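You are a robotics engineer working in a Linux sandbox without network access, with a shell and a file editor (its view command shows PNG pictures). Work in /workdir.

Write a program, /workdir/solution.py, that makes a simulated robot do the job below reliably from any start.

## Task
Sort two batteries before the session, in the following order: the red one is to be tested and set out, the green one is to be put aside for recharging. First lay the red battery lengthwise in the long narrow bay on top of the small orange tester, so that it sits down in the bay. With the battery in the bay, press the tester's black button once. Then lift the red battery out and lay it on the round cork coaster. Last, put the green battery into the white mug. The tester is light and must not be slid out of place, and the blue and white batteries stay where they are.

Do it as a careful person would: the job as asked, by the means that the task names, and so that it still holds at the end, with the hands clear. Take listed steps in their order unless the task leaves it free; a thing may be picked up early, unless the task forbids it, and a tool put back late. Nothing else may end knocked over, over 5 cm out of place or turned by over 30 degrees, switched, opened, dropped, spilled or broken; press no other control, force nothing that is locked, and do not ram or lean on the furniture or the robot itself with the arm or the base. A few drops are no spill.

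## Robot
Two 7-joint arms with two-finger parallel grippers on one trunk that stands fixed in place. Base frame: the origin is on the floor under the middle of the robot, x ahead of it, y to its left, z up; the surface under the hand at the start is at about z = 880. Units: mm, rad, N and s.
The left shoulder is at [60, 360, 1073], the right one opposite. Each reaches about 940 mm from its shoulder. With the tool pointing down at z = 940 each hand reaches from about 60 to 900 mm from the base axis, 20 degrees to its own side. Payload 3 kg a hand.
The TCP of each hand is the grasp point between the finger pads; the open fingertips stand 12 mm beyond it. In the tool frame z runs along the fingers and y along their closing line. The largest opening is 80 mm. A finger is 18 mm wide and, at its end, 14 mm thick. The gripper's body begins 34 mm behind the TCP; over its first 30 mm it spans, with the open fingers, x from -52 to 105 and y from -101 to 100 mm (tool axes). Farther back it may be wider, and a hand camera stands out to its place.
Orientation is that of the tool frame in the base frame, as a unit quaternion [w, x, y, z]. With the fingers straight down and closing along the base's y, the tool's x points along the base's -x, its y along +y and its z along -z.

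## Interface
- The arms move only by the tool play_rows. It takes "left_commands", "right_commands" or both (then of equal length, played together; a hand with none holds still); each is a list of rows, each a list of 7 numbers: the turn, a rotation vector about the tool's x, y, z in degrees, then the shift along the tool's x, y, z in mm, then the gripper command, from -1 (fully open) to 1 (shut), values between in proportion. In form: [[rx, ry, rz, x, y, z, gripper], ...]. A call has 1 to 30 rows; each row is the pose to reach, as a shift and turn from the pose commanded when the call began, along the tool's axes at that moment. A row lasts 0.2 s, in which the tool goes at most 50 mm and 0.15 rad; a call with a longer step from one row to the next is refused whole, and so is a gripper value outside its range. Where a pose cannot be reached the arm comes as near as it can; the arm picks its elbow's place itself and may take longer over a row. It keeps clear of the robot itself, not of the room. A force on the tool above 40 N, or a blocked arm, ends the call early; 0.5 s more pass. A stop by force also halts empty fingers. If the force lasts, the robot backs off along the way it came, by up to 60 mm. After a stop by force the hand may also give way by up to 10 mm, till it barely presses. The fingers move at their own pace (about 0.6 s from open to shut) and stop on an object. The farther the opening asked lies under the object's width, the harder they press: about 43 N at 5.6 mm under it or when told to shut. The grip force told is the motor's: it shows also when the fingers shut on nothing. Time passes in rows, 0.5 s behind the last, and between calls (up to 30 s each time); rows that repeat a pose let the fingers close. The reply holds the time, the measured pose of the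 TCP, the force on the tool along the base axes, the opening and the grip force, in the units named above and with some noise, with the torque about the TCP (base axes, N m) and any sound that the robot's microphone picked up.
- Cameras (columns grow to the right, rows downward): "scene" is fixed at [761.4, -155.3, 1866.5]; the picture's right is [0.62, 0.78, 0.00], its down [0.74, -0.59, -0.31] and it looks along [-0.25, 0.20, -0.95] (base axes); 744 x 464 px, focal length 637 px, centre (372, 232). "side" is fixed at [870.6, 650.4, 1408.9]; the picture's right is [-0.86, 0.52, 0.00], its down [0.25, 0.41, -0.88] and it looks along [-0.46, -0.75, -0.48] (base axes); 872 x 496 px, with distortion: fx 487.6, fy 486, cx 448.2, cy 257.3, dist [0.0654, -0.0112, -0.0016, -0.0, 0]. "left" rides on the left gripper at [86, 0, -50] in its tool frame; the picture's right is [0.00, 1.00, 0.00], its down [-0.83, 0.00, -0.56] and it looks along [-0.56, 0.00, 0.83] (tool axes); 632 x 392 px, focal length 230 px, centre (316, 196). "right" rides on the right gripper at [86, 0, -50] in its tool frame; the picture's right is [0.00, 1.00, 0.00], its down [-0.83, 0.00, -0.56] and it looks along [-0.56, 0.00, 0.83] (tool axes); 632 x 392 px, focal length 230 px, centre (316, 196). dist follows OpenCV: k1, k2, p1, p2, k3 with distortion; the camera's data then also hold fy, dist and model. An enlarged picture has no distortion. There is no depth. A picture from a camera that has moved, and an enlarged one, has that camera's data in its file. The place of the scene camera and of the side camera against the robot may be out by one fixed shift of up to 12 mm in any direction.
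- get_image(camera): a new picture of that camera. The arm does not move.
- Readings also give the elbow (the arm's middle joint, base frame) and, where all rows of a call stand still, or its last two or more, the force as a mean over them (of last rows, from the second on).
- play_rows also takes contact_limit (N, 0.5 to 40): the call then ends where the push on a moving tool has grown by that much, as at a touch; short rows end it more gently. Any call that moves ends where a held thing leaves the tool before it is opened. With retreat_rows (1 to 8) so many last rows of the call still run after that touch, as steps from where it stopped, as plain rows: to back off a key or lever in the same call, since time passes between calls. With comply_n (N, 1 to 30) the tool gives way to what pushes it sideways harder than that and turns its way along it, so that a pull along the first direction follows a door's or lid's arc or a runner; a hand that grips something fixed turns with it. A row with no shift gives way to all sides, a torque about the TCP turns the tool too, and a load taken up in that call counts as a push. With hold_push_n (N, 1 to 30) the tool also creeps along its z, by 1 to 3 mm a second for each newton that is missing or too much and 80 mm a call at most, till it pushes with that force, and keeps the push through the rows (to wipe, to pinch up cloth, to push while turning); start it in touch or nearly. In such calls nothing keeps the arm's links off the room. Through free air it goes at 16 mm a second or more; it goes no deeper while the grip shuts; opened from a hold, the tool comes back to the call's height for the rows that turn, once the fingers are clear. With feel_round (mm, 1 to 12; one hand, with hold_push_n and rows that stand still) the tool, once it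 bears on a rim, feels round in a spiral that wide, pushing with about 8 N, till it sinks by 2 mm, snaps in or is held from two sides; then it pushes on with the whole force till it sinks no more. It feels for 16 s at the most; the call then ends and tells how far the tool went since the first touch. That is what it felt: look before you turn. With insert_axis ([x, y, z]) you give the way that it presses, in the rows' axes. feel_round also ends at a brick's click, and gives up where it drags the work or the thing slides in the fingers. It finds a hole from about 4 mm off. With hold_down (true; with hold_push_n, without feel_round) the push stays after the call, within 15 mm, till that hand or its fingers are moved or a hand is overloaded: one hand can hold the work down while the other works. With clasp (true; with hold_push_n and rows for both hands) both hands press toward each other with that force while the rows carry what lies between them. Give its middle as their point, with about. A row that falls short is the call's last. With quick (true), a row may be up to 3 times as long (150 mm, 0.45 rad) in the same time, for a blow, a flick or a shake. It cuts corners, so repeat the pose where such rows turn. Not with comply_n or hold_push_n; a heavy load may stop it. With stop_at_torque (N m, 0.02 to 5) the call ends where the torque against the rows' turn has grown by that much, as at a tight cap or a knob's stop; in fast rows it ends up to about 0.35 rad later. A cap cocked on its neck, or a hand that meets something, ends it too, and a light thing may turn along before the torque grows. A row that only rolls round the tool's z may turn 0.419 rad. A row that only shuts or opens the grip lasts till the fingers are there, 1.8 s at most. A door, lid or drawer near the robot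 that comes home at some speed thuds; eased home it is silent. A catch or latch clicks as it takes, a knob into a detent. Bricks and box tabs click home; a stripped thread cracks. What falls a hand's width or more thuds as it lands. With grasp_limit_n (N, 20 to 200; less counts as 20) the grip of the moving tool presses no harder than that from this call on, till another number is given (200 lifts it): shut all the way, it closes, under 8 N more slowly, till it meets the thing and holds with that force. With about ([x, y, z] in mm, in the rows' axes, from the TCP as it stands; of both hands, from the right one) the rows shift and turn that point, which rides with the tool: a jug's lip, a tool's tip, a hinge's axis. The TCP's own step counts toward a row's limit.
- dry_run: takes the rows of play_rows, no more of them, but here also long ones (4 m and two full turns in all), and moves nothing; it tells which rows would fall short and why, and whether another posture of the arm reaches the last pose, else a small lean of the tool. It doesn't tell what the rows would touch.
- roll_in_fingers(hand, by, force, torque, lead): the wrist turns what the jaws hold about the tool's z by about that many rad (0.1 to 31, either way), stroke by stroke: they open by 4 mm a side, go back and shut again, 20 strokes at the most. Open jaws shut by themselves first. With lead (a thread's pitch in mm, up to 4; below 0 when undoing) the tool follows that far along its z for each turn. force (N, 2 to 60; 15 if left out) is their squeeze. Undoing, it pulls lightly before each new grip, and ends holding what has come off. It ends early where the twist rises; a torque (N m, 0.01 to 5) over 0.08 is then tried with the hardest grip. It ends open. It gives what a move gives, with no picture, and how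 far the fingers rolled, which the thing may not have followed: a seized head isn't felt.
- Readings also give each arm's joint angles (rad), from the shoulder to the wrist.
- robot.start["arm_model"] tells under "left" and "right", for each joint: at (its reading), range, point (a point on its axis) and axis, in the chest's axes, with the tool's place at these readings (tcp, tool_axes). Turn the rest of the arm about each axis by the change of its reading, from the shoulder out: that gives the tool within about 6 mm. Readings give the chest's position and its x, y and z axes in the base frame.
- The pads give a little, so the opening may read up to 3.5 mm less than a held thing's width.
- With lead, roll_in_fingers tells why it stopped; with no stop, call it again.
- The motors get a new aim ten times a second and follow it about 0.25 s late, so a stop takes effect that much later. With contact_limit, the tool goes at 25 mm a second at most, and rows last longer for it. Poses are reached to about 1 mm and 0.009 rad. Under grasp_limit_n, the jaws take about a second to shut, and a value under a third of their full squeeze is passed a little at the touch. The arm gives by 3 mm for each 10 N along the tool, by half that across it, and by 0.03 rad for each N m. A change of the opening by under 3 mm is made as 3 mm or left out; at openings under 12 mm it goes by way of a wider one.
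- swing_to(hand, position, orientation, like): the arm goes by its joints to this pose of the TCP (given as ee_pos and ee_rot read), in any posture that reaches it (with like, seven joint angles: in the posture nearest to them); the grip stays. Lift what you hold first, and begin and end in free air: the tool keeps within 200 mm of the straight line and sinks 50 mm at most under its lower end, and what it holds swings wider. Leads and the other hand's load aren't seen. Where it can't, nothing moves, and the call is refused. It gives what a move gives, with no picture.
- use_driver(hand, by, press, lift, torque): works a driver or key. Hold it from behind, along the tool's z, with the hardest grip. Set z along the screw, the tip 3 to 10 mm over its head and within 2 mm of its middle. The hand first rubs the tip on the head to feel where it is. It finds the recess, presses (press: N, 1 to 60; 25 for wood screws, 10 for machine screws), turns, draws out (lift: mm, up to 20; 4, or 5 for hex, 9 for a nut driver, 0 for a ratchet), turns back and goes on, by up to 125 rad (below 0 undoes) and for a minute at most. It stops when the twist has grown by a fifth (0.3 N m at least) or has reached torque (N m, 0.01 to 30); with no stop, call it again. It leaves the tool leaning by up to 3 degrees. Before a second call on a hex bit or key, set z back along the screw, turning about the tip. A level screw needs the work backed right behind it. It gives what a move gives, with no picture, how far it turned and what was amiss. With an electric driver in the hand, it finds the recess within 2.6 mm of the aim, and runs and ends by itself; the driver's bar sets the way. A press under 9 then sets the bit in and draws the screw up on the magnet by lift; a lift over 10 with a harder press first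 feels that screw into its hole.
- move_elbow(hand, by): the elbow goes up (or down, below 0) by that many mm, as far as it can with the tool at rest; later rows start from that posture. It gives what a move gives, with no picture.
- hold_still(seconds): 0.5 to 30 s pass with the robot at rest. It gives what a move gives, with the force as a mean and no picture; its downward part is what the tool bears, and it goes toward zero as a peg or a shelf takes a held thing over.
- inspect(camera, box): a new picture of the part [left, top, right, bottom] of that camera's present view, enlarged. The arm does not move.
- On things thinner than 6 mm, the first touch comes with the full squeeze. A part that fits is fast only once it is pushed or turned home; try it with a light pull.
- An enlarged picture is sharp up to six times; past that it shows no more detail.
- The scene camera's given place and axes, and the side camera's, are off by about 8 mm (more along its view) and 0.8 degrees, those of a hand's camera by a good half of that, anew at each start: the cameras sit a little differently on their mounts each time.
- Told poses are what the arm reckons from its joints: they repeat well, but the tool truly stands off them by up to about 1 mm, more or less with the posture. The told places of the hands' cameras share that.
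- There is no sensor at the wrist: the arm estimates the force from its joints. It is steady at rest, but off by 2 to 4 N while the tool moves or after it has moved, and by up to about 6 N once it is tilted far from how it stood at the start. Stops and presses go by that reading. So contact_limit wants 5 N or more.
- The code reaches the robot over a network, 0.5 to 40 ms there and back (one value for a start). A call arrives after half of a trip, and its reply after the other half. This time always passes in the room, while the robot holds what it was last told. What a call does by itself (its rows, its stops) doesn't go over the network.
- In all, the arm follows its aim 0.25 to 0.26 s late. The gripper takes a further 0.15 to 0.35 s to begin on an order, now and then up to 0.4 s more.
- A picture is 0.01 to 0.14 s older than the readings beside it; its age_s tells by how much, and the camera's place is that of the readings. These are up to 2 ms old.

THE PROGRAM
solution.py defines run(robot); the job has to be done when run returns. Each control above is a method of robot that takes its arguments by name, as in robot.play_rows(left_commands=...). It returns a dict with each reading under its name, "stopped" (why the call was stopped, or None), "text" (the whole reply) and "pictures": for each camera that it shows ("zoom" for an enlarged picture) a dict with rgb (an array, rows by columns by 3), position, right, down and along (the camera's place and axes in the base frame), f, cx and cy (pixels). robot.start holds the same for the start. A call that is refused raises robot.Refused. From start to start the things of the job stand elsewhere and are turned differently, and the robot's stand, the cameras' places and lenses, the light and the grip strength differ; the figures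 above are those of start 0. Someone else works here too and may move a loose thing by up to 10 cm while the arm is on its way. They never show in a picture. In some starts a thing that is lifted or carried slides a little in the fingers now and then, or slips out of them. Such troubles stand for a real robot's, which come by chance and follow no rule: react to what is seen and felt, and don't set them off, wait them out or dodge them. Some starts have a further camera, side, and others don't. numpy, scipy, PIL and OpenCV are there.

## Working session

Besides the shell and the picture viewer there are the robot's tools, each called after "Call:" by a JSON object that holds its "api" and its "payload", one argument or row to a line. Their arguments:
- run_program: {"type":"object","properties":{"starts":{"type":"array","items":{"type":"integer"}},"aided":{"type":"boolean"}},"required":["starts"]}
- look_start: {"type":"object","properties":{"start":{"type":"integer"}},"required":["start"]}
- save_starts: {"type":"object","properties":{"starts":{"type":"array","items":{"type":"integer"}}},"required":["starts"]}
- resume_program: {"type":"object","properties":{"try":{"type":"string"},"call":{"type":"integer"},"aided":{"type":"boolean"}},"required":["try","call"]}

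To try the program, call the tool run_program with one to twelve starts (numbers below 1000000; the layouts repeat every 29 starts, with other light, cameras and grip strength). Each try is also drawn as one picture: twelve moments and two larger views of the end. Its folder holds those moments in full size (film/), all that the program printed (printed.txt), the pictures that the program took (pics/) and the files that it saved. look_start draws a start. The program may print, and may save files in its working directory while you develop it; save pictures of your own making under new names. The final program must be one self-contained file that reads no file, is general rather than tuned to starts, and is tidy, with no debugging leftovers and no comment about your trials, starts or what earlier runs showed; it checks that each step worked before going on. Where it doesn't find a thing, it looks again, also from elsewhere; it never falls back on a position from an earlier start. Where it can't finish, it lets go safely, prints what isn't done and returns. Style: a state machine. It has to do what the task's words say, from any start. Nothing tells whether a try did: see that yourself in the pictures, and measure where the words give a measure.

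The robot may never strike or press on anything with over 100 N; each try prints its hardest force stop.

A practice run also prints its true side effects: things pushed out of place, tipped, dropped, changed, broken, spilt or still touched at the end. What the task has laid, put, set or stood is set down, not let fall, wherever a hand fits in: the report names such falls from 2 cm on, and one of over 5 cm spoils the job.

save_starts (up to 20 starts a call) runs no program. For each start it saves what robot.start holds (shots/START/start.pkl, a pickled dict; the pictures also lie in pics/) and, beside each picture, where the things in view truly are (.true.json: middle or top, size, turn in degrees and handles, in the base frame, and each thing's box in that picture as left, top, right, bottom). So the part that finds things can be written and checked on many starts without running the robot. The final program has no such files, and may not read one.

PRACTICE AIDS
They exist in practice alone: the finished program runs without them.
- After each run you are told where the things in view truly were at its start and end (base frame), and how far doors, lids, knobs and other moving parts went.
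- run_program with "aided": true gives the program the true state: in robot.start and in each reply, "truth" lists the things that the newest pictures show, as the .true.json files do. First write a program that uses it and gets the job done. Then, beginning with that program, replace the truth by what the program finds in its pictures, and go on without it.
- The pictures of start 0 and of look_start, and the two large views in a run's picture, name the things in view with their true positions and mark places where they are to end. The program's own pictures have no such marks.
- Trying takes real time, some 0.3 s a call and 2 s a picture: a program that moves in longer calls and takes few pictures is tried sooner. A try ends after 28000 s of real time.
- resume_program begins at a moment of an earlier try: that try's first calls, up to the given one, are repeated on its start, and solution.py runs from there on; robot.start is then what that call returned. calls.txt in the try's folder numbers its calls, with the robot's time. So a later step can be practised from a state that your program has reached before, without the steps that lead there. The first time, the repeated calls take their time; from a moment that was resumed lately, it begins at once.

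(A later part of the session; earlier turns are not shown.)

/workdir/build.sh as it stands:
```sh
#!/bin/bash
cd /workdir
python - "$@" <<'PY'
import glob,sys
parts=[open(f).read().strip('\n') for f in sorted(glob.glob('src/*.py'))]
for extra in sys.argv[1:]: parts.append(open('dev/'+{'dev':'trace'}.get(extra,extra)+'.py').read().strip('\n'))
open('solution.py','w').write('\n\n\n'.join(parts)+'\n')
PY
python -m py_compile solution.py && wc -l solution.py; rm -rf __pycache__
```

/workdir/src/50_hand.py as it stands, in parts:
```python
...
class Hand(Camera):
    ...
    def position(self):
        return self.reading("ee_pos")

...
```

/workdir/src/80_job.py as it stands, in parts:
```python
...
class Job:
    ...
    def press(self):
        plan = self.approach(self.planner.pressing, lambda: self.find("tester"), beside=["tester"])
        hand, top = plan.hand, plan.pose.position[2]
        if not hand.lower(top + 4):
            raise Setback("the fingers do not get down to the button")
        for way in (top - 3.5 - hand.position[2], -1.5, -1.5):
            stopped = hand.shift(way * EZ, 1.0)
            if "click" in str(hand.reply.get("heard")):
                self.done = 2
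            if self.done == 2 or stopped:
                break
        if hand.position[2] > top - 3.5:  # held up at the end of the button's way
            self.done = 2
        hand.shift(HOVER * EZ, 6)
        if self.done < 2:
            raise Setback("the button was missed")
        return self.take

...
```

Call:
{"api": "run_program", "payload": {
  "starts": [101,102,103,104,105,106,107,108,109,110,111,112]
}}

```text
start 101: the program ran to its end; ended at 186 s after 126 calls; force stops 0; side effects: none; picture: runs/023_start101/film.png
truly, at the start (base frame, mm): rechargeable battery middle [676.0, 5.0, 887.0], turned 46.0 degrees; battery tester's bay top [630.0, -83.0, 896.0], turned -90.0 degrees; battery test button middle [614.0, -129.0, 906.0], slid to -0.0 (shut 0.0, open 2.0); coaster middle [621.0, 200.0, 883.0], turned -40.0 degrees; rechargeable battery middle [569.0, -384.0, 887.0], turned -166.0 degrees; mug middle [667.0, -434.0, 927.0], turned 70.0 degrees
truly, at the end (base frame, mm): rechargeable battery middle [622.0, 196.0, 893.0], turned -91.0 degrees; battery tester's bay top [630.0, -83.0, 896.0], turned -90.0 degrees; battery test button middle [614.0, -129.0, 906.0], slid to -0.0 (shut 0.0, open 2.0); coaster middle [621.0, 200.0, 883.0], turned -40.0 degrees; rechargeable battery middle [661.0, -449.0, 894.0], turned -150.0 degrees; mug middle [667.0, -434.0, 927.0], turned 70.0 degrees
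truly, parts that move: battery test button slides from 0 (shut) to 2 (open) mm: -0 at the start, -0 to 2 on the way, -0 at the end; recorder power switch slides from 0 (shut) to 12 (open) mm: 0 at the start, 0 to 0 on the way, 0 at the end; recorder's grey button slides from 0 (shut) to 2 (open) mm: -0 at the start, -0 to -0 on the way, -0 at the end; recorder's red button slides from 0 (shut) to 2 (open) mm: -0 at the start, -0 to -0 on the way, -0 at the end; metronome switch slides from 0 (shut) to 12 (open) mm: 0 at the start, 0 to 0 on the way, 0 at the end; tempo knob turns from 0 (shut) to 270 (open) degrees: -0 at the start, -0 to -0 on the way, -0 at the end; lead test button slides from 0 (shut) to 2 (open) mm: -0 at the start, -0 to -0 on the way, -0 at the end
All done.

start 102: the program ran to its end; ended at 185 s after 130 calls; force stops 0; side effects: none; picture: runs/023_start102/film.png
truly, at the start (base frame, mm): rechargeable battery middle [614.0, 202.0, 887.0], turned -8.0 degrees; battery tester's bay top [630.0, -58.0, 896.0], turned -90.0 degrees; battery test button middle [614.0, -104.0, 906.0], slid to -0.0 (shut 0.0, open 2.0); coaster middle [709.0, 113.0, 883.0], turned 120.0 degrees; rechargeable battery middle [508.0, -246.0, 887.0], turned 86.0 degrees; mug middle [637.0, -387.0, 927.0], turned 83.0 degrees; battery tester middle [630.0, -88.0, 892.0], turned -90.0 degrees; recorder power switch middle [840.0, -306.0, 923.0], slid to 0.0 (shut 0.0, open 12.0); memory card middle [829.0, -406.0, 902.0], turned -76.0 degrees; recorder's grey button middle [853.0, -237.0, 920.0], slid to -0.0 (shut 0.0, open 2.0); memory card middle [840.0, -450.0, 902.0], turned -76.0 degrees; card stand middle [840.0, -450.0, 889.0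], turned -76.0 degrees
truly, at the end (base frame, mm): rechargeable battery middle [710.0, 105.0, 893.0], turned -91.0 degrees; battery tester's bay top [630.0, -58.0, 896.0], turned -90.0 degrees; battery test button middle [614.0, -104.0, 906.0], slid to -0.0 (shut 0.0, open 2.0); coaster middle [709.0, 113.0, 883.0], turned 120.0 degrees; rechargeable battery middle [636.0, -404.0, 894.0], turned 90.0 degrees; mug middle [637.0, -387.0, 927.0], turned 83.0 degrees
truly, parts that move: battery test button slides from 0 (shut) to 2 (open) mm: -0 at the start, -0 to 2 on the way, -0 at the end; recorder power switch slides from 0 (shut) to 12 (open) mm: 0 at the start, 0 to 0 on the way, 0 at the end; recorder's grey button slides from 0 (shut) to 2 (open) mm: -0 at the start, -0 to -0 on the way, -0 at the end; recorder's red button slides from 0 (shut) to 2 (open) mm: -0 at the start, -0 to -0 on the way, -0 at the end; metronome switch slides from 0 (shut) to 12 (open) mm: 0 at the start, 0 to 0 on the way, 0 at the end; tempo knob turns from 0 (shut) to 270 (open) degrees: -0 at the start, -0 to -0 on the way, -0 at the end; lead test button slides from 0 (shut) to 2 (open) mm: -0 at the start, -0 to -0 on the way, -0 at the end
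All done.

start 103: the program ran to its end; ended at 178 s after 120 calls; force stops 0; side effects: none; picture: runs/023_start103/film.png
truly, at the start (base frame, mm): rechargeable battery middle [714.0, 292.0, 887.0], turned -12.0 degrees; battery tester's bay top [630.0, 22.0, 896.0], turned -90.0 degrees; battery test button middle [614.0, -24.0, 906.0], slid to -0.0 (shut 0.0, open 2.0); coaster middle [619.0, 142.0, 883.0], turned 30.0 degrees; rechargeable battery middle [509.0, -74.0, 887.0], turned 62.0 degrees; mug middle [599.0, -389.0, 927.0], turned 77.0 degrees; recorder power switch middle [840.0, -306.0, 923.0], slid to 0.0 (shut 0.0, open 12.0); battery tester middle [630.0, -8.0, 892.0], turned -90.0 degrees; recorder's grey button middle [853.0, -237.0, 920.0], slid to -0.0 (shut 0.0, open 2.0); memory card middle [829.0, -406.0, 902.0], turned -76.0 degrees; recorder's red button middle [858.0, -192.0, 920.0], slid to -0.0 (shut 0.0, open 2.0)
truly, at the end (base frame, mm): rechargeable battery middle [619.0, 144.0, 893.0], turned -90.0 degrees; battery tester's bay top [631.0, 22.0, 896.0], turned -90.0 degrees; battery test button middle [614.0, -24.0, 906.0], slid to -0.0 (shut 0.0, open 2.0); coaster middle [619.0, 142.0, 883.0], turned 30.0 degrees; rechargeable battery middle [596.0, -408.0, 894.0], turned 60.0 degrees; mug middle [599.0, -389.0, 927.0], turned 77.0 degrees
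truly, parts that move: battery test button slides from 0 (shut) to 2 (open) mm: -0 at the start, -0 to 2 on the way, -0 at the end; recorder power switch slides from 0 (shut) to 12 (open) mm: 0 at the start, 0 to 0 on the way, 0 at the end; recorder's grey button slides from 0 (shut) to 2 (open) mm: -0 at the start, -0 to -0 on the way, -0 at the end; recorder's red button slides from 0 (shut) to 2 (open) mm: -0 at the start, -0 to -0 on the way, -0 at the end; metronome switch slides from 0 (shut) to 12 (open) mm: 0 at the start, 0 to 0 on the way, 0 at the end; tempo knob turns from 0 (shut) to 270 (open) degrees: -0 at the start, -0 to -0 on the way, -0 at the end; lead test button slides from 0 (shut) to 2 (open) mm: -0 at the start, -0 to -0 on the way, -0 at the end
All done.

start 104: the program ran to its end; ended at 199 s after 128 calls; force stops 0; side effects: none; picture: runs/023_start104/film.png
truly, at the start (base frame, mm): rechargeable battery middle [750.0, -56.0, 887.0], turned -63.0 degrees; battery tester's bay top [630.0, 43.0, 896.0], turned -90.0 degrees; battery test button middle [614.0, -3.0, 906.0], slid to -0.0 (shut 0.0, open 2.0); coaster middle [802.0, 139.0, 883.0], turned 94.0 degrees; rechargeable battery middle [541.0, -169.0, 887.0], turned -80.0 degrees; mug middle [679.0, -406.0, 927.0], turned -162.0 degrees; battery tester middle [630.0, 13.0, 892.0], turned -90.0 degrees
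truly, at the end (base frame, mm): rechargeable battery middle [805.0, 132.0, 893.0], turned -74.0 degrees; battery tester's bay top [630.0, 43.0, 896.0], turned -90.0 degrees; battery test button middle [614.0, -3.0, 906.0], slid to -0.0 (shut 0.0, open 2.0); coaster middle [802.0, 139.0, 883.0], turned 94.0 degrees; rechargeable battery middle [695.0, -400.0, 894.0], turned -75.0 degrees; mug middle [679.0, -406.0, 927.0], turned -162.0 degrees; elbow mat middle [538.0, 658.0, 883.0], turned 0.0 degrees
truly, parts that move: battery test button slides from 0 (shut) to 2 (open) mm: -0 at the start, -0 to 2 on the way, -0 at the end; recorder's red button slides from 0 (shut) to 2 (open) mm: -0 at the start, -0 to -0 on the way, -0 at the end; recorder's grey button slides from 0 (shut) to 2 (open) mm: -0 at the start, -0 to -0 on the way, -0 at the end; recorder power switch slides from 0 (shut) to 12 (open) mm: 0 at the start, 0 to 0 on the way, 0 at the end; metronome switch slides from 0 (shut) to 12 (open) mm: 0 at the start, 0 to 0 on the way, 0 at the end; tempo knob turns from 0 (shut) to 270 (open) degrees: -0 at the start, -0 to -0 on the way, -0 at the end
All done.

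start 105: the program ran to its end; ended at 188 s after 122 calls; force stops 0; side effects: none; picture: runs/023_start105/film.png
truly, at the start (base frame, mm): rechargeable battery middle [761.0, 176.0, 887.0], turned -160.0 degrees; battery tester's bay top [698.0, 60.0, 896.0], turned -90.0 degrees; battery test button middle [682.0, 14.0, 906.0], slid to -0.0 (shut 0.0, open 2.0); coaster middle [609.0, 302.0, 883.0], turned -85.0 degrees; rechargeable battery middle [714.0, -164.0, 887.0], turned -18.0 degrees; mug middle [652.0, -376.0, 927.0], turned 150.0 degrees; recorder power switch middle [840.0, -306.0, 923.0], slid to 0.0 (shut 0.0, open 12.0); recorder's grey button middle [853.0, -237.0, 920.0], slid to -0.0 (shut 0.0, open 2.0); battery tester middle [698.0, 30.0, 892.0], turned -90.0 degrees; recorder's red button middle [858.0, -192.0, 920.0], slid to -0.0 (shut 0.0, open 2.0)
truly, at the end (base frame, mm): rechargeable battery middle [610.0, 303.0, 893.0], turned -90.0 degrees; battery tester's bay top [698.0, 60.0, 896.0], turned -90.0 degrees; battery test button middle [682.0, 14.0, 906.0], slid to -0.0 (shut 0.0, open 2.0); coaster middle [609.0, 302.0, 883.0], turned -85.0 degrees; rechargeable battery middle [669.0, -386.0, 894.0], turned -15.0 degrees; mug middle [652.0, -376.0, 927.0], turned 150.0 degrees
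truly, parts that move: battery test button slides from 0 (shut) to 2 (open) mm: -0 at the start, -0 to 2 on the way, -0 at the end; recorder power switch slides from 0 (shut) to 12 (open) mm: 0 at the start, 0 to 0 on the way, 0 at the end; recorder's grey button slides from 0 (shut) to 2 (open) mm: -0 at the start, -0 to -0 on the way, -0 at the end; recorder's red button slides from 0 (shut) to 2 (open) mm: -0 at the start, -0 to -0 on the way, -0 at the end; tempo knob turns from 0 (shut) to 270 (open) degrees: -0 at the start, -0 to -0 on the way, -0 at the end; metronome switch slides from 0 (shut) to 12 (open) mm: 0 at the start, 0 to 0 on the way, 0 at the end; c eight piano key turns from 0 (shut) to 3 (open) degrees: -0 at the start, -0 to -0 on the way, -0 at the end; b seven piano key turns from 0 (shut) to 3 (open) degrees: -0 at the start, -0 to -0 on the way, -0 at the end
All done.

start 106: the program ran to its end; ended at 183 s after 126 calls; force stops 0; side effects: none; picture: runs/023_start106/film.png
truly, at the start (base frame, mm): rechargeable battery middle [704.0, 228.0, 887.0], turned 134.0 degrees; battery tester's bay top [583.0, 60.0, 896.0], turned -90.0 degrees; battery test button middle [567.0, 14.0, 906.0], slid to -0.0 (shut 0.0, open 2.0); coaster middle [540.0, 453.0, 883.0], turned -46.0 degrees; rechargeable battery middle [684.0, -185.0, 887.0], turned 160.0 degrees; mug middle [706.0, -399.0, 927.0], turned -63.0 degrees; battery tester middle [583.0, 30.0, 892.0], turned -90.0 degrees
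truly, at the end (base frame, mm): rechargeable battery middle [539.0, 462.0, 893.0], turned 90.0 degrees; battery tester's bay top [583.0, 60.0, 896.0], turned -90.0 degrees; battery test button middle [567.0, 14.0, 906.0], slid to -0.0 (shut 0.0, open 2.0); coaster middle [540.0, 453.0, 883.0], turned -46.0 degrees; rechargeable battery middle [698.0, -383.0, 894.0], turned 165.0 degrees; mug middle [706.0, -399.0, 927.0], turned -63.0 degrees
truly, parts that move: battery test button slides from 0 (shut) to 2 (open) mm: -0 at the start, -0 to 2 on the way, -0 at the end; recorder power switch slides from 0 (shut) to 12 (open) mm: 0 at the start, 0 to 0 on the way, 0 at the end; recorder's grey button slides from 0 (shut) to 2 (open) mm: -0 at the start, -0 to -0 on the way, -0 at the end; recorder's red button slides from 0 (shut) to 2 (open) mm: -0 at the start, -0 to -0 on the way, -0 at the end; tempo knob turns from 0 (shut) to 270 (open) degrees: -0 at the start, -0 to -0 on the way, -0 at the end; metronome switch slides from 0 (shut) to 12 (open) mm: 0 at the start, 0 to 0 on the way, 0 at the end; c eight piano key turns from 0 (shut) to 3 (open) degrees: -0 at the start, -0 to -0 on the way, -0 at the end; b seven piano key turns from 0 (shut) to 3 (open) degrees: -0 at the start, -0 to -0 on the way, -0 at the end
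All done.

start 107: the program ran to its end; ended at 188 s after 129 calls; force stops 0; side effects: none; picture: runs/023_start107/film.png
truly, at the start (base frame, mm): rechargeable battery middle [664.0, 308.0, 887.0], turned -161.0 degrees; battery tester's bay top [563.0, 60.0, 896.0], turned -90.0 degrees; battery test button middle [547.0, 14.0, 906.0], slid to -0.0 (shut 0.0, open 2.0); coaster middle [607.0, 418.0, 883.0], turned 42.0 degrees; rechargeable battery middle [566.0, -138.0, 887.0], turned -91.0 degrees; mug middle [629.0, -288.0, 927.0], turned 84.0 degrees; battery tester middle [563.0, 30.0, 892.0], turned -90.0 degrees; metronome switch middle [836.0, -58.0, 915.0], slid to 0.0 (shut 0.0, open 12.0); recorder's red button middle [858.0, -192.0, 920.0], slid to -0.0 (shut 0.0, open 2.0); recorder's grey button middle [853.0, -237.0, 920.0], slid to -0.0 (shut 0.0, open 2.0); tempo knob middle [838.0, -7.0, 917.0], turned to -0.0 degrees (shut 0.0, open 270.0); recorder power switch middle [840.0, -306.0, 923.0], slid to 0.0 (shut 0.0, open 12.0); metronome middle [850.0, -10.0, 895.0], turned -83.0 degrees; desk recorder middle [904.0, -253.0, 899.0], turned -96.0 degrees
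truly, at the end (base frame, mm): rechargeable battery middle [607.0, 428.0, 893.0], turned -91.0 degrees; battery tester's bay top [563.0, 60.0, 896.0], turned -90.0 degrees; battery test button middle [547.0, 14.0, 906.0], slid to -0.0 (shut 0.0, open 2.0); coaster middle [607.0, 418.0, 883.0], turned 42.0 degrees; rechargeable battery middle [627.0, -306.0, 894.0], turned -90.0 degrees; mug middle [629.0, -288.0, 927.0], turned 84.0 degrees
truly, parts that move: battery test button slides from 0 (shut) to 2 (open) mm: -0 at the start, -0 to 2 on the way, -0 at the end; metronome switch slides from 0 (shut) to 12 (open) mm: 0 at the start, 0 to 0 on the way, 0 at the end; recorder's red button slides from 0 (shut) to 2 (open) mm: -0 at the start, -0 to -0 on the way, -0 at the end; recorder's grey button slides from 0 (shut) to 2 (open) mm: -0 at the start, -0 to -0 on the way, -0 at the end; tempo knob turns from 0 (shut) to 270 (open) degrees: -0 at the start, -0 to -0 on the way, -0 at the end; recorder power switch slides from 0 (shut) to 12 (open) mm: 0 at the start, 0 to 0 on the way, 0 at the end; c eight piano key turns from 0 (shut) to 3 (open) degrees: -0 at the start, -0 to -0 on the way, -0 at the end; b seven piano key turns from 0 (shut) to 3 (open) degrees: -0 at the start, -0 to -0 on the way, -0 at the end
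All done.

start 108: the program ran to its end; ended at 179 s after 124 calls; force stops 0; side effects: none; picture: runs/023_start108/film.png
truly, at the start (base frame, mm): rechargeable battery middle [712.0, 98.0, 887.0], turned -16.0 degrees; battery tester's bay top [558.0, 10.0, 896.0], turned -90.0 degrees; battery test button middle [542.0, -36.0, 906.0], slid to -0.0 (shut 0.0, open 2.0); coaster middle [578.0, 416.0, 883.0], turned 172.0 degrees; rechargeable battery middle [520.0, -340.0, 887.0], turned 117.0 degrees; mug middle [538.0, -256.0, 927.0], turned -174.0 degrees; recorder's grey button middle [853.0, -287.0, 920.0], slid to -0.0 (shut 0.0, open 2.0); recorder power switch middle [840.0, -356.0, 923.0], slid to 0.0 (shut 0.0, open 12.0); recorder's red button middle [858.0, -242.0, 920.0], slid to -0.0 (shut 0.0, open 2.0); metronome switch middle [836.0, -108.0, 915.0], slid to 0.0 (shut 0.0, open 12.0); battery tester middle [558.0, -20.0, 892.0], turned -90.0 degrees; crumpled lyric sheet middle [799.0, 270.0, 902.0], turned 0.0 degrees; desk recorder middle [904.0, -303.0, 899.0], turned -96.0 degrees; tempo knob middle [838.0, -57.0, 917.0], turned to -0.0 degrees (shut 0.0, open 270.0); memory card middle [829.0, -456.0, 902.0], turned -76.0 degrees
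truly, at the end (base frame, mm): rechargeable battery middle [579.0, 407.0, 893.0], turned -90.0 degrees; battery tester's bay top [558.0, 10.0, 896.0], turned -90.0 degrees; battery test button middle [542.0, -36.0, 906.0], slid to -0.0 (shut 0.0, open 2.0); coaster middle [578.0, 416.0, 883.0], turned 172.0 degrees; rechargeable battery middle [553.0, -259.0, 894.0], turned 150.0 degrees; mug middle [538.0, -256.0, 927.0], turned -174.0 degrees; elbow mat middle [538.0, 658.0, 883.0], turned 0.0 degrees
truly, parts that move: battery test button slides from 0 (shut) to 2 (open) mm: -0 at the start, -0 to 2 on the way, -0 at the end; recorder's grey button slides from 0 (shut) to 2 (open) mm: -0 at the start, -0 to -0 on the way, -0 at the end; recorder power switch slides from 0 (shut) to 12 (open) mm: 0 at the start, 0 to 0 on the way, 0 at the end; recorder's red button slides from 0 (shut) to 2 (open) mm: -0 at the start, -0 to -0 on the way, -0 at the end; metronome switch slides from 0 (shut) to 12 (open) mm: 0 at the start, 0 to 0 on the way, 0 at the end; tempo knob turns from 0 (shut) to 270 (open) degrees: -0 at the start, -0 to -0 on the way, -0 at the end; c eight piano key turns from 0 (shut) to 3 (open) degrees: -0 at the start, -0 to -0 on the way, -0 at the end; b seven piano key turns from 0 (shut) to 3 (open) degrees: -0 at the start, -0 to -0 on the way, -0 at the end
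All done.

start 109: the program ran to its end; ended at 218 s after 138 calls; force stops 0; side effects: none; picture: runs/023_start109/film.png
truly, at the start (base frame, mm): rechargeable battery middle [677.0, 152.0, 887.0], turned -109.0 degrees; battery tester's bay top [680.0, -80.0, 896.0], turned -90.0 degrees; battery test button middle [664.0, -126.0, 906.0], slid to -0.0 (shut 0.0, open 2.0); coaster middle [757.0, 51.0, 883.0], turned -25.0 degrees; rechargeable battery middle [578.0, -485.0, 887.0], turned 157.0 degrees; mug middle [733.0, -512.0, 927.0], turned 142.0 degrees; battery tester middle [680.0, -110.0, 892.0], turned -90.0 degrees
truly, at the end (base frame, mm): rechargeable battery middle [757.0, 51.0, 893.0], turned -89.0 degrees; battery tester's bay top [680.0, -80.0, 896.0], turned -90.0 degrees; battery test button middle [664.0, -126.0, 906.0], slid to -0.0 (shut 0.0, open 2.0); coaster middle [757.0, 51.0, 883.0], turned -25.0 degrees; rechargeable battery middle [747.0, -522.0, 894.0], turned 149.0 degrees; mug middle [733.0, -512.0, 927.0], turned 143.0 degrees; elbow mat middle [588.0, 658.0, 883.0], turned 0.0 degrees
truly, parts that move: battery test button slides from 0 (shut) to 2 (open) mm: -0 at the start, -0 to 2 on the way, -0 at the end; metronome switch slides from 0 (shut) to 12 (open) mm: 0 at the start, 0 to 0 on the way, 0 at the end; tempo knob turns from 0 (shut) to 270 (open) degrees: -0 at the start, -0 to -0 on the way, -0 at the end; recorder's red button slides from 0 (shut) to 2 (open) mm: -0 at the start, -0 to -0 on the way, -0 at the end; recorder's grey button slides from 0 (shut) to 2 (open) mm: -0 at the start, -0 to -0 on the way, -0 at the end; recorder power switch slides from 0 (shut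) to 12 (open) mm: 0 at the start, 0 to 0 on the way, 0 at the end; lead test button slides from 0 (shut) to 2 (open) mm: -0 at the start, -0 to -0 on the way, -0 at the end
All done.

start 110: the program ran to its end; ended at 176 s after 115 calls; force stops 0; side effects: none; picture: runs/023_start110/film.png
truly, at the start (base frame, mm): rechargeable battery middle [674.0, 286.0, 887.0], turned -146.0 degrees; battery tester's bay top [551.0, 60.0, 896.0], turned -90.0 degrees; battery test button middle [535.0, 14.0, 906.0], slid to -0.0 (shut 0.0, open 2.0); coaster middle [544.0, 467.0, 883.0], turned -87.0 degrees; rechargeable battery middle [503.0, -119.0, 887.0], turned -122.0 degrees; mug middle [564.0, -435.0, 927.0], turned -157.0 degrees; battery tester middle [551.0, 30.0, 892.0], turned -90.0 degrees
truly, at the end (base frame, mm): rechargeable battery middle [543.0, 477.0, 893.0], turned -90.0 degrees; battery tester's bay top [551.0, 60.0, 896.0], turned -90.0 degrees; battery test button middle [535.0, 14.0, 906.0], slid to -0.0 (shut 0.0, open 2.0); coaster middle [544.0, 467.0, 883.0], turned -87.0 degrees; rechargeable battery middle [581.0, -428.0, 894.0], turned -120.0 degrees; mug middle [564.0, -435.0, 927.0], turned -156.0 degrees
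truly, parts that move: battery test button slides from 0 (shut) to 2 (open) mm: -0 at the start, -0 to 2 on the way, -0 at the end; recorder's grey button slides from 0 (shut) to 2 (open) mm: -0 at the start, -0 to -0 on the way, -0 at the end; recorder's red button slides from 0 (shut) to 2 (open) mm: -0 at the start, -0 to -0 on the way, -0 at the end; recorder power switch slides from 0 (shut) to 12 (open) mm: 0 at the start, 0 to 0 on the way, 0 at the end; tempo knob turns from 0 (shut) to 270 (open) degrees: -0 at the start, -0 to -0 on the way, -0 at the end; metronome switch slides from 0 (shut) to 12 (open) mm: 0 at the start, 0 to 0 on the way, 0 at the end; c eight piano key turns from 0 (shut) to 3 (open) degrees: -0 at the start, -0 to -0 on the way, -0 at the end; b seven piano key turns from 0 (shut) to 3 (open) degrees: -0 at the start, -0 to -0 on the way, -0 at the end
All done.

start 111: the program ran to its end; ended at 187 s after 122 calls; force stops 0; side effects: none; picture: runs/023_start111/film.png
truly, at the start (base frame, mm): rechargeable battery middle [680.0, 112.0, 887.0], turned 122.0 degrees; battery tester's bay top [682.0, 10.0, 896.0], turned -90.0 degrees; battery test button middle [666.0, -36.0, 906.0], slid to -0.0 (shut 0.0, open 2.0); coaster middle [686.0, 348.0, 883.0], turned 6.0 degrees; rechargeable battery middle [611.0, -180.0, 887.0], turned -55.0 degrees; mug middle [652.0, -453.0, 927.0], turned 148.0 degrees; crumpled lyric sheet middle [799.0, 270.0, 902.0], turned 0.0 degrees; battery tester middle [682.0, -20.0, 892.0], turned -90.0 degrees
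truly, at the end (base frame, mm): rechargeable battery middle [687.0, 348.0, 893.0], turned -90.0 degrees; battery tester's bay top [682.0, 10.0, 896.0], turned -90.0 degrees; battery test button middle [666.0, -36.0, 906.0], slid to -0.0 (shut 0.0, open 2.0); coaster middle [686.0, 348.0, 883.0], turned 6.0 degrees; rechargeable battery middle [664.0, -464.0, 894.0], turned -60.0 degrees; mug middle [652.0, -453.0, 927.0], turned 148.0 degrees; elbow mat middle [538.0, 658.0, 883.0], turned 0.0 degrees
truly, parts that move: battery test button slides from 0 (shut) to 2 (open) mm: -0 at the start, -0 to 1.7 on the way, -0 at the end; recorder's red button slides from 0 (shut) to 2 (open) mm: -0 at the start, -0 to -0 on the way, -0 at the end; recorder's grey button slides from 0 (shut) to 2 (open) mm: -0 at the start, -0 to -0 on the way, -0 at the end; recorder power switch slides from 0 (shut) to 12 (open) mm: 0 at the start, 0 to 0 on the way, 0 at the end; metronome switch slides from 0 (shut) to 12 (open) mm: 0 at the start, 0 to 0 on the way, 0 at the end; tempo knob turns from 0 (shut) to 270 (open) degrees: -0 at the start, -0 to -0 on the way, -0 at the end; c eight piano key turns from 0 (shut) to 3 (open) degrees: -0 at the start, -0 to -0 on the way, -0 at the end; b seven piano key turns from 0 (shut) to 3 (open) degrees: -0 at the start, -0 to -0 on the way, -0 at the end
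All done.

start 112: the program ran to its end; ended at 188 s after 125 calls; force stops 0; side effects: none; picture: runs/023_start112/film.png
truly, at the start (base frame, mm): rechargeable battery middle [796.0, -38.0, 887.0], turned 114.0 degrees; battery tester's bay top [680.0, -18.0, 896.0], turned -90.0 degrees; battery test button middle [664.0, -64.0, 906.0], slid to -0.0 (shut 0.0, open 2.0); coaster middle [630.0, 339.0, 883.0], turned 25.0 degrees; rechargeable battery middle [589.0, -315.0, 887.0], turned -90.0 degrees; mug middle [703.0, -371.0, 927.0], turned 72.0 degrees
truly, at the end (base frame, mm): rechargeable battery middle [629.0, 341.0, 893.0], turned 90.0 degrees; battery tester's bay top [681.0, -18.0, 896.0], turned -90.0 degrees; battery test button middle [665.0, -64.0, 906.0], slid to -0.0 (shut 0.0, open 2.0); coaster middle [630.0, 339.0, 883.0], turned 25.0 degrees; rechargeable battery middle [698.0, -388.0, 894.0], turned -90.0 degrees; mug middle [703.0, -371.0, 927.0], turned 72.0 degrees; elbow mat middle [588.0, 658.0, 883.0], turned 0.0 degrees
truly, parts that move: battery test button slides from 0 (shut) to 2 (open) mm: -0 at the start, -0 to 2 on the way, -0 at the end; metronome switch slides from 0 (shut) to 12 (open) mm: 0 at the start, 0 to 0 on the way, 0 at the end; tempo knob turns from 0 (shut) to 270 (open) degrees: -0 at the start, -0 to -0 on the way, -0 at the end; recorder's red button slides from 0 (shut) to 2 (open) mm: -0 at the start, -0 to -0 on the way, -0 at the end; recorder's grey button slides from 0 (shut) to 2 (open) mm: -0 at the start, -0 to -0 on the way, -0 at the end; recorder power switch slides from 0 (shut) to 12 (open) mm: 0 at the start, 0 to 0 on the way, 0 at the end; c eight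 piano key turns from 0 (shut) to 3 (open) degrees: -0 at the start, -0 to -0 on the way, -0 at the end; b seven piano key turns from 0 (shut) to 3 (open) degrees: -0 at the start, -0 to -0 on the way, -0 at the end
All done.
```

```bash
cd /workdir && ls runs/023_start111; grep -n -i "click" runs/023_start111/calls.txt | cut -c1-400; sed -n 55,80p runs/023_start111/calls.txt | cut -c1-260; echo; grep -h -i "click" runs/01[2-5]*/trace.txt | cut -c1-200 | head -40
```

```text
calls.txt
film
film.png
pics
printed.txt
solution.py
55 70.9 s play_rows
56 70.9 s inspect
57 73.6 s play_rows
58 75.7 s play_rows
59 77.8 s play_rows
60 77.9 s inspect
61 84.1 s play_rows
62 85.3 s play_rows
63 89.4 s play_rows
64 93.5 s play_rows
65 98.8 s play_rows
66 99.9 s play_rows
67 99.9 s inspect
68 102.9 s play_rows
69 104.0 s play_rows
70 105.2 s play_rows
71 107.5 s play_rows
72 110.1 s play_rows
73 111.0 s play_rows
74 111.9 s play_rows
75 113.6 s play_rows
76 116.0 s play_rows
77 116.0 s inspect
78 117.4 s play_rows
79 123.3 s play_rows
80 124.8 s play_rows

   shift right [-0.0, -0.0, -7.65] 1.0 -> False @[663.9, -15.6, 918.3] yaw90 t-0.00 F[-0.6, 0.0, 5.6] w0.0  click
   shift right [-0.0, -0.0, -7.67] 1.0 -> False @[613.5, -61.7, 918.4] yaw90 t-0.00 F[-1.8, -1.6, 2.8] w0.0  click
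   shift right [-0.0, -0.0, -7.41] 1.0 -> False @[614.3, -99.4, 917.7] yaw90 t0.00 F[-0.3, -1.4, 5.8] w0.0  click
   shift left [-0.0, -0.0, -7.49] 1.0 -> False @[612.4, -48.0, 918.2] yaw-90 t-0.00 F[1.5, -0.3, 5.5] w0.0  click
   shift left [-0.0, -0.0, -7.39] 1.0 -> False @[613.7, -130.0, 918.2] yaw-135 t-0.00 F[0.2, 3.0, 2.0] w0.0  click
   shift left [-0.0, -0.0, -8.14] 1.0 -> False @[666.7, -3.8, 918.2] yaw-90 t0.01 F[-1.5, 0.0, 4.2] w0.0  click
   shift left [-0.0, -0.0, -7.43] 1.0 -> False @[635.2, 13.2, 918.1] yaw-91 t0.00 F[-0.7, 0.9, 4.4] w0.0  click
   shift left [-0.0, -0.0, -7.28] 1.0 -> False @[616.0, -48.6, 918.0] yaw-90 t0.00 F[-1.4, 1.3, 5.5] w0.0  click
   shift left [-0.0, -0.0, -7.39] 1.0 -> False @[614.5, -102.7, 918.4] yaw-135 t0.00 F[-2.1, 3.0, 3.8] w0.0  click
   shift left [-0.0, -0.0, -7.32] 1.0 -> False @[614.3, -24.6, 918.1] yaw-90 t0.00 F[-1.0, 1.5, 5.0] w0.0  click
   shift right [-0.0, -0.0, -6.93] 1.0 -> False @[615.0, -3.1, 918.5] yaw135 t0.00 F[-2.9, -0.4, 2.3] w0.0  click
   shift left [-0.0, -0.0, -7.38] 1.0 -> False @[565.9, 14.3, 917.9] yaw-90 t-0.00 F[-0.1, -0.4, 1.4] w0.0  click
   shift left [-0.0, -0.0, -7.45] 1.0 -> False @[540.8, -37.9, 918.3] yaw-90 t-0.00 F[0.3, 1.3, 5.2] w0.0  click
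   shift right [-0.0, -0.0, -7.38] 1.0 -> False @[664.6, -126.9, 917.8] yaw-0 t0.01 F[0.2, 0.8, 3.1] w0.0  click
   shift left [-0.0, -0.0, -7.76] 1.0 -> False @[665.4, -63.8, 918.5] yaw-134 t-0.00 F[0.4, -1.7, 1.9] w0.0  click
   shift left [-0.0, -0.0, -8.05] 1.0 -> False @[679.6, 63.2, 918.3] yaw-90 t0.01 F[0.7, 1.3, 3.9] w0.0  click
   shift left [-0.0, -0.0, -8.14] 1.0 -> False @[682.6, 14.5, 918.8] yaw-90 t0.00 F[-0.6, 0.4, 3.8] w0.0  click
   shift left [-0.0, -0.0, -7.28] 1.0 -> False @[547.3, 14.8, 918.0] yaw-90 t-0.00 F[-1.3, 0.9, 5.0] w0.0  click
   shift left [-0.0, -0.0, -7.27] 1.0 -> False @[541.4, -38.1, 918.2] yaw-90 t-0.00 F[-0.1, 2.0, 4.0] w0.0  click
   shift left [-0.0, -0.0, -7.49] 1.0 -> False @[535.9, 13.8, 918.1] yaw-90 t-0.00 F[0.3, 0.6, 4.8] w0.0  click
   shift right [-0.0, -0.0, -8.09] 1.0 -> False @[668.0, -35.2, 918.1] yaw135 t0.00 F[-0.4, 0.4, 5.5] w0.0  click
   shift left [-0.0, -0.0, -7.39] 1.0 -> False @[614.1, 56.2, 917.9] yaw-90 t0.00 F[-2.8, 1.7, 1.6] w0.0  click
   shift right [-0.0, -0.0, -7.4] 1.0 -> False @[614.4, -145.5, 918.3] yaw90 t0.00 F[-0.4, -0.6, 2.8] w0.0  click
   shift left [-0.0, -0.0, -7.34] 1.0 -> False @[615.1, -129.0, 918.3] yaw-135 t0.00 F[-1.0, -1.5, 3.5] w0.0  click
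   shift left [-0.0, -0.0, -6.74] 1.0 -> False @[678.2, 64.2, 918.4] yaw-90 t0.00 F[-0.1, -1.7, 2.7] w0.0  click
   shift left [-0.0, -0.0, -7.7] 1.0 -> False @[540.7, -38.0, 918.3] yaw-90 t0.00 F[0.6, 1.2, 4.1] w0.0  click
   shift left [-0.0, -0.0, -7.82] 1.0 -> False @[613.6, 101.3, 918.4] yaw-90 t0.00 F[-1.0, -1.3, 4.1] w0.0  click
   shift left [-0.0, -0.0, -7.1] 1.0 -> False @[563.6, 13.4, 918.2] yaw-90 t-0.00 F[-2.1, 1.1, 1.9] w0.0  click
   shift left [-0.0, -0.0, -7.52] 1.0 -> False @[541.6, -36.5, 918.7] yaw-90 t-0.00 F[0.1, 0.6, 2.6] w0.0  click
   shift left [-0.0, -0.0, -8.02] 1.0 -> False @[615.4, 55.8, 918.5] yaw-90 t-0.00 F[0.6, -0.1, 3.1] w0.0  click
   shift left [-0.0, -0.0, -6.7] 1.0 -> False @[541.5, -36.5, 918.1] yaw-90 t-0.00 F[-0.2, 2.0, 3.5] w0.0  click
```

View /workdir/runs/023_start111/film.png

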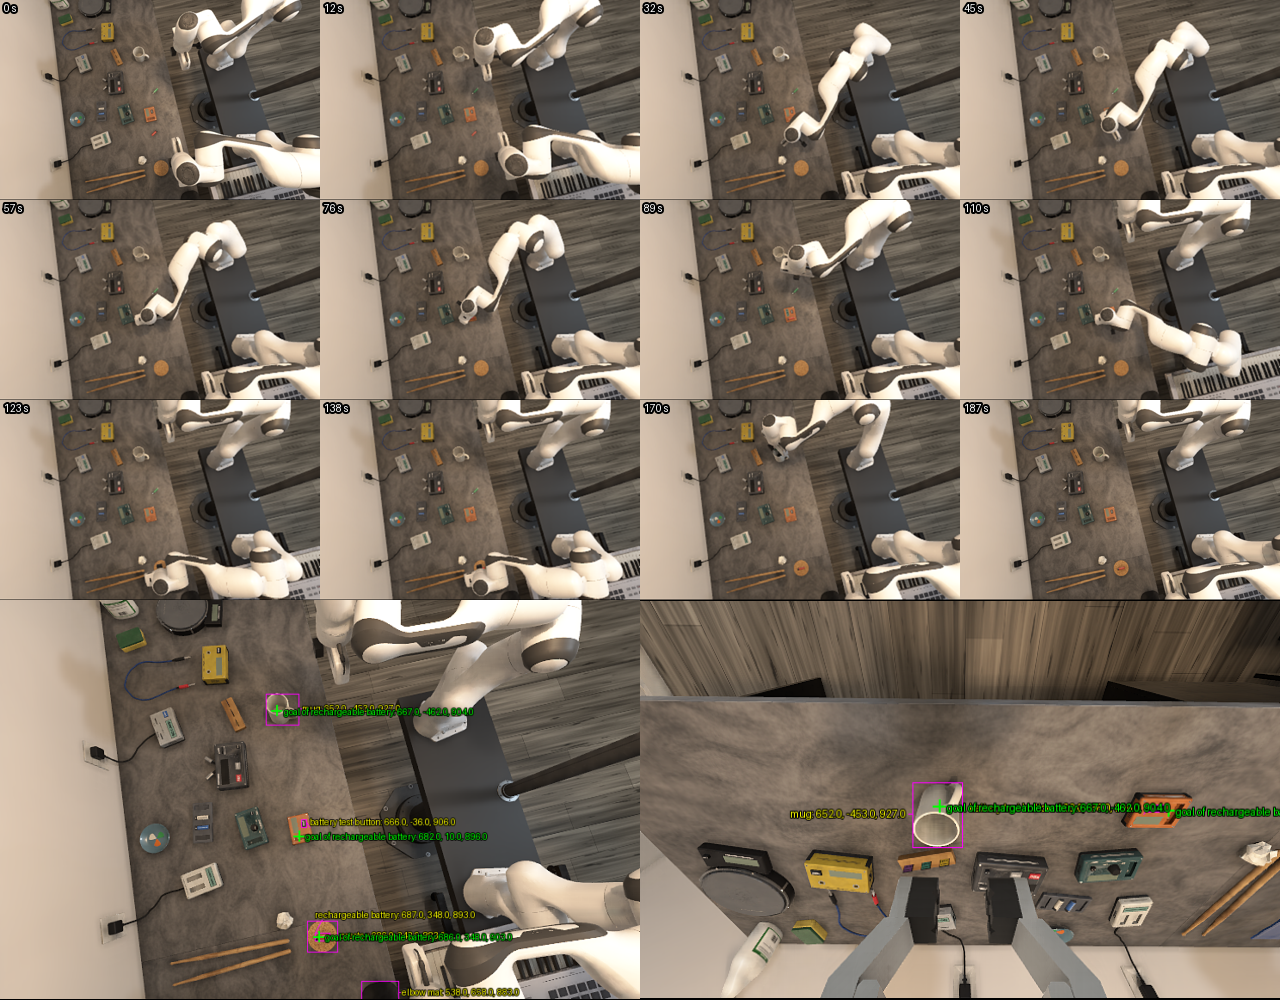

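```bash
cd /workdir && python - <<'E'
import sys; sys.path.insert(0,'dev')
s=open('src/80_job.py').read()
a="for way in (top - 3.5 - hand.position[2], -1.5, -1.5):"
assert a in s
s=s.replace(a,"for way in (top - 4.5 - hand.position[2], -1.0, -1.0):")
open('src/80_job.py','w').write(s)
E
./build.sh
```

```text
1451 solution.py
```

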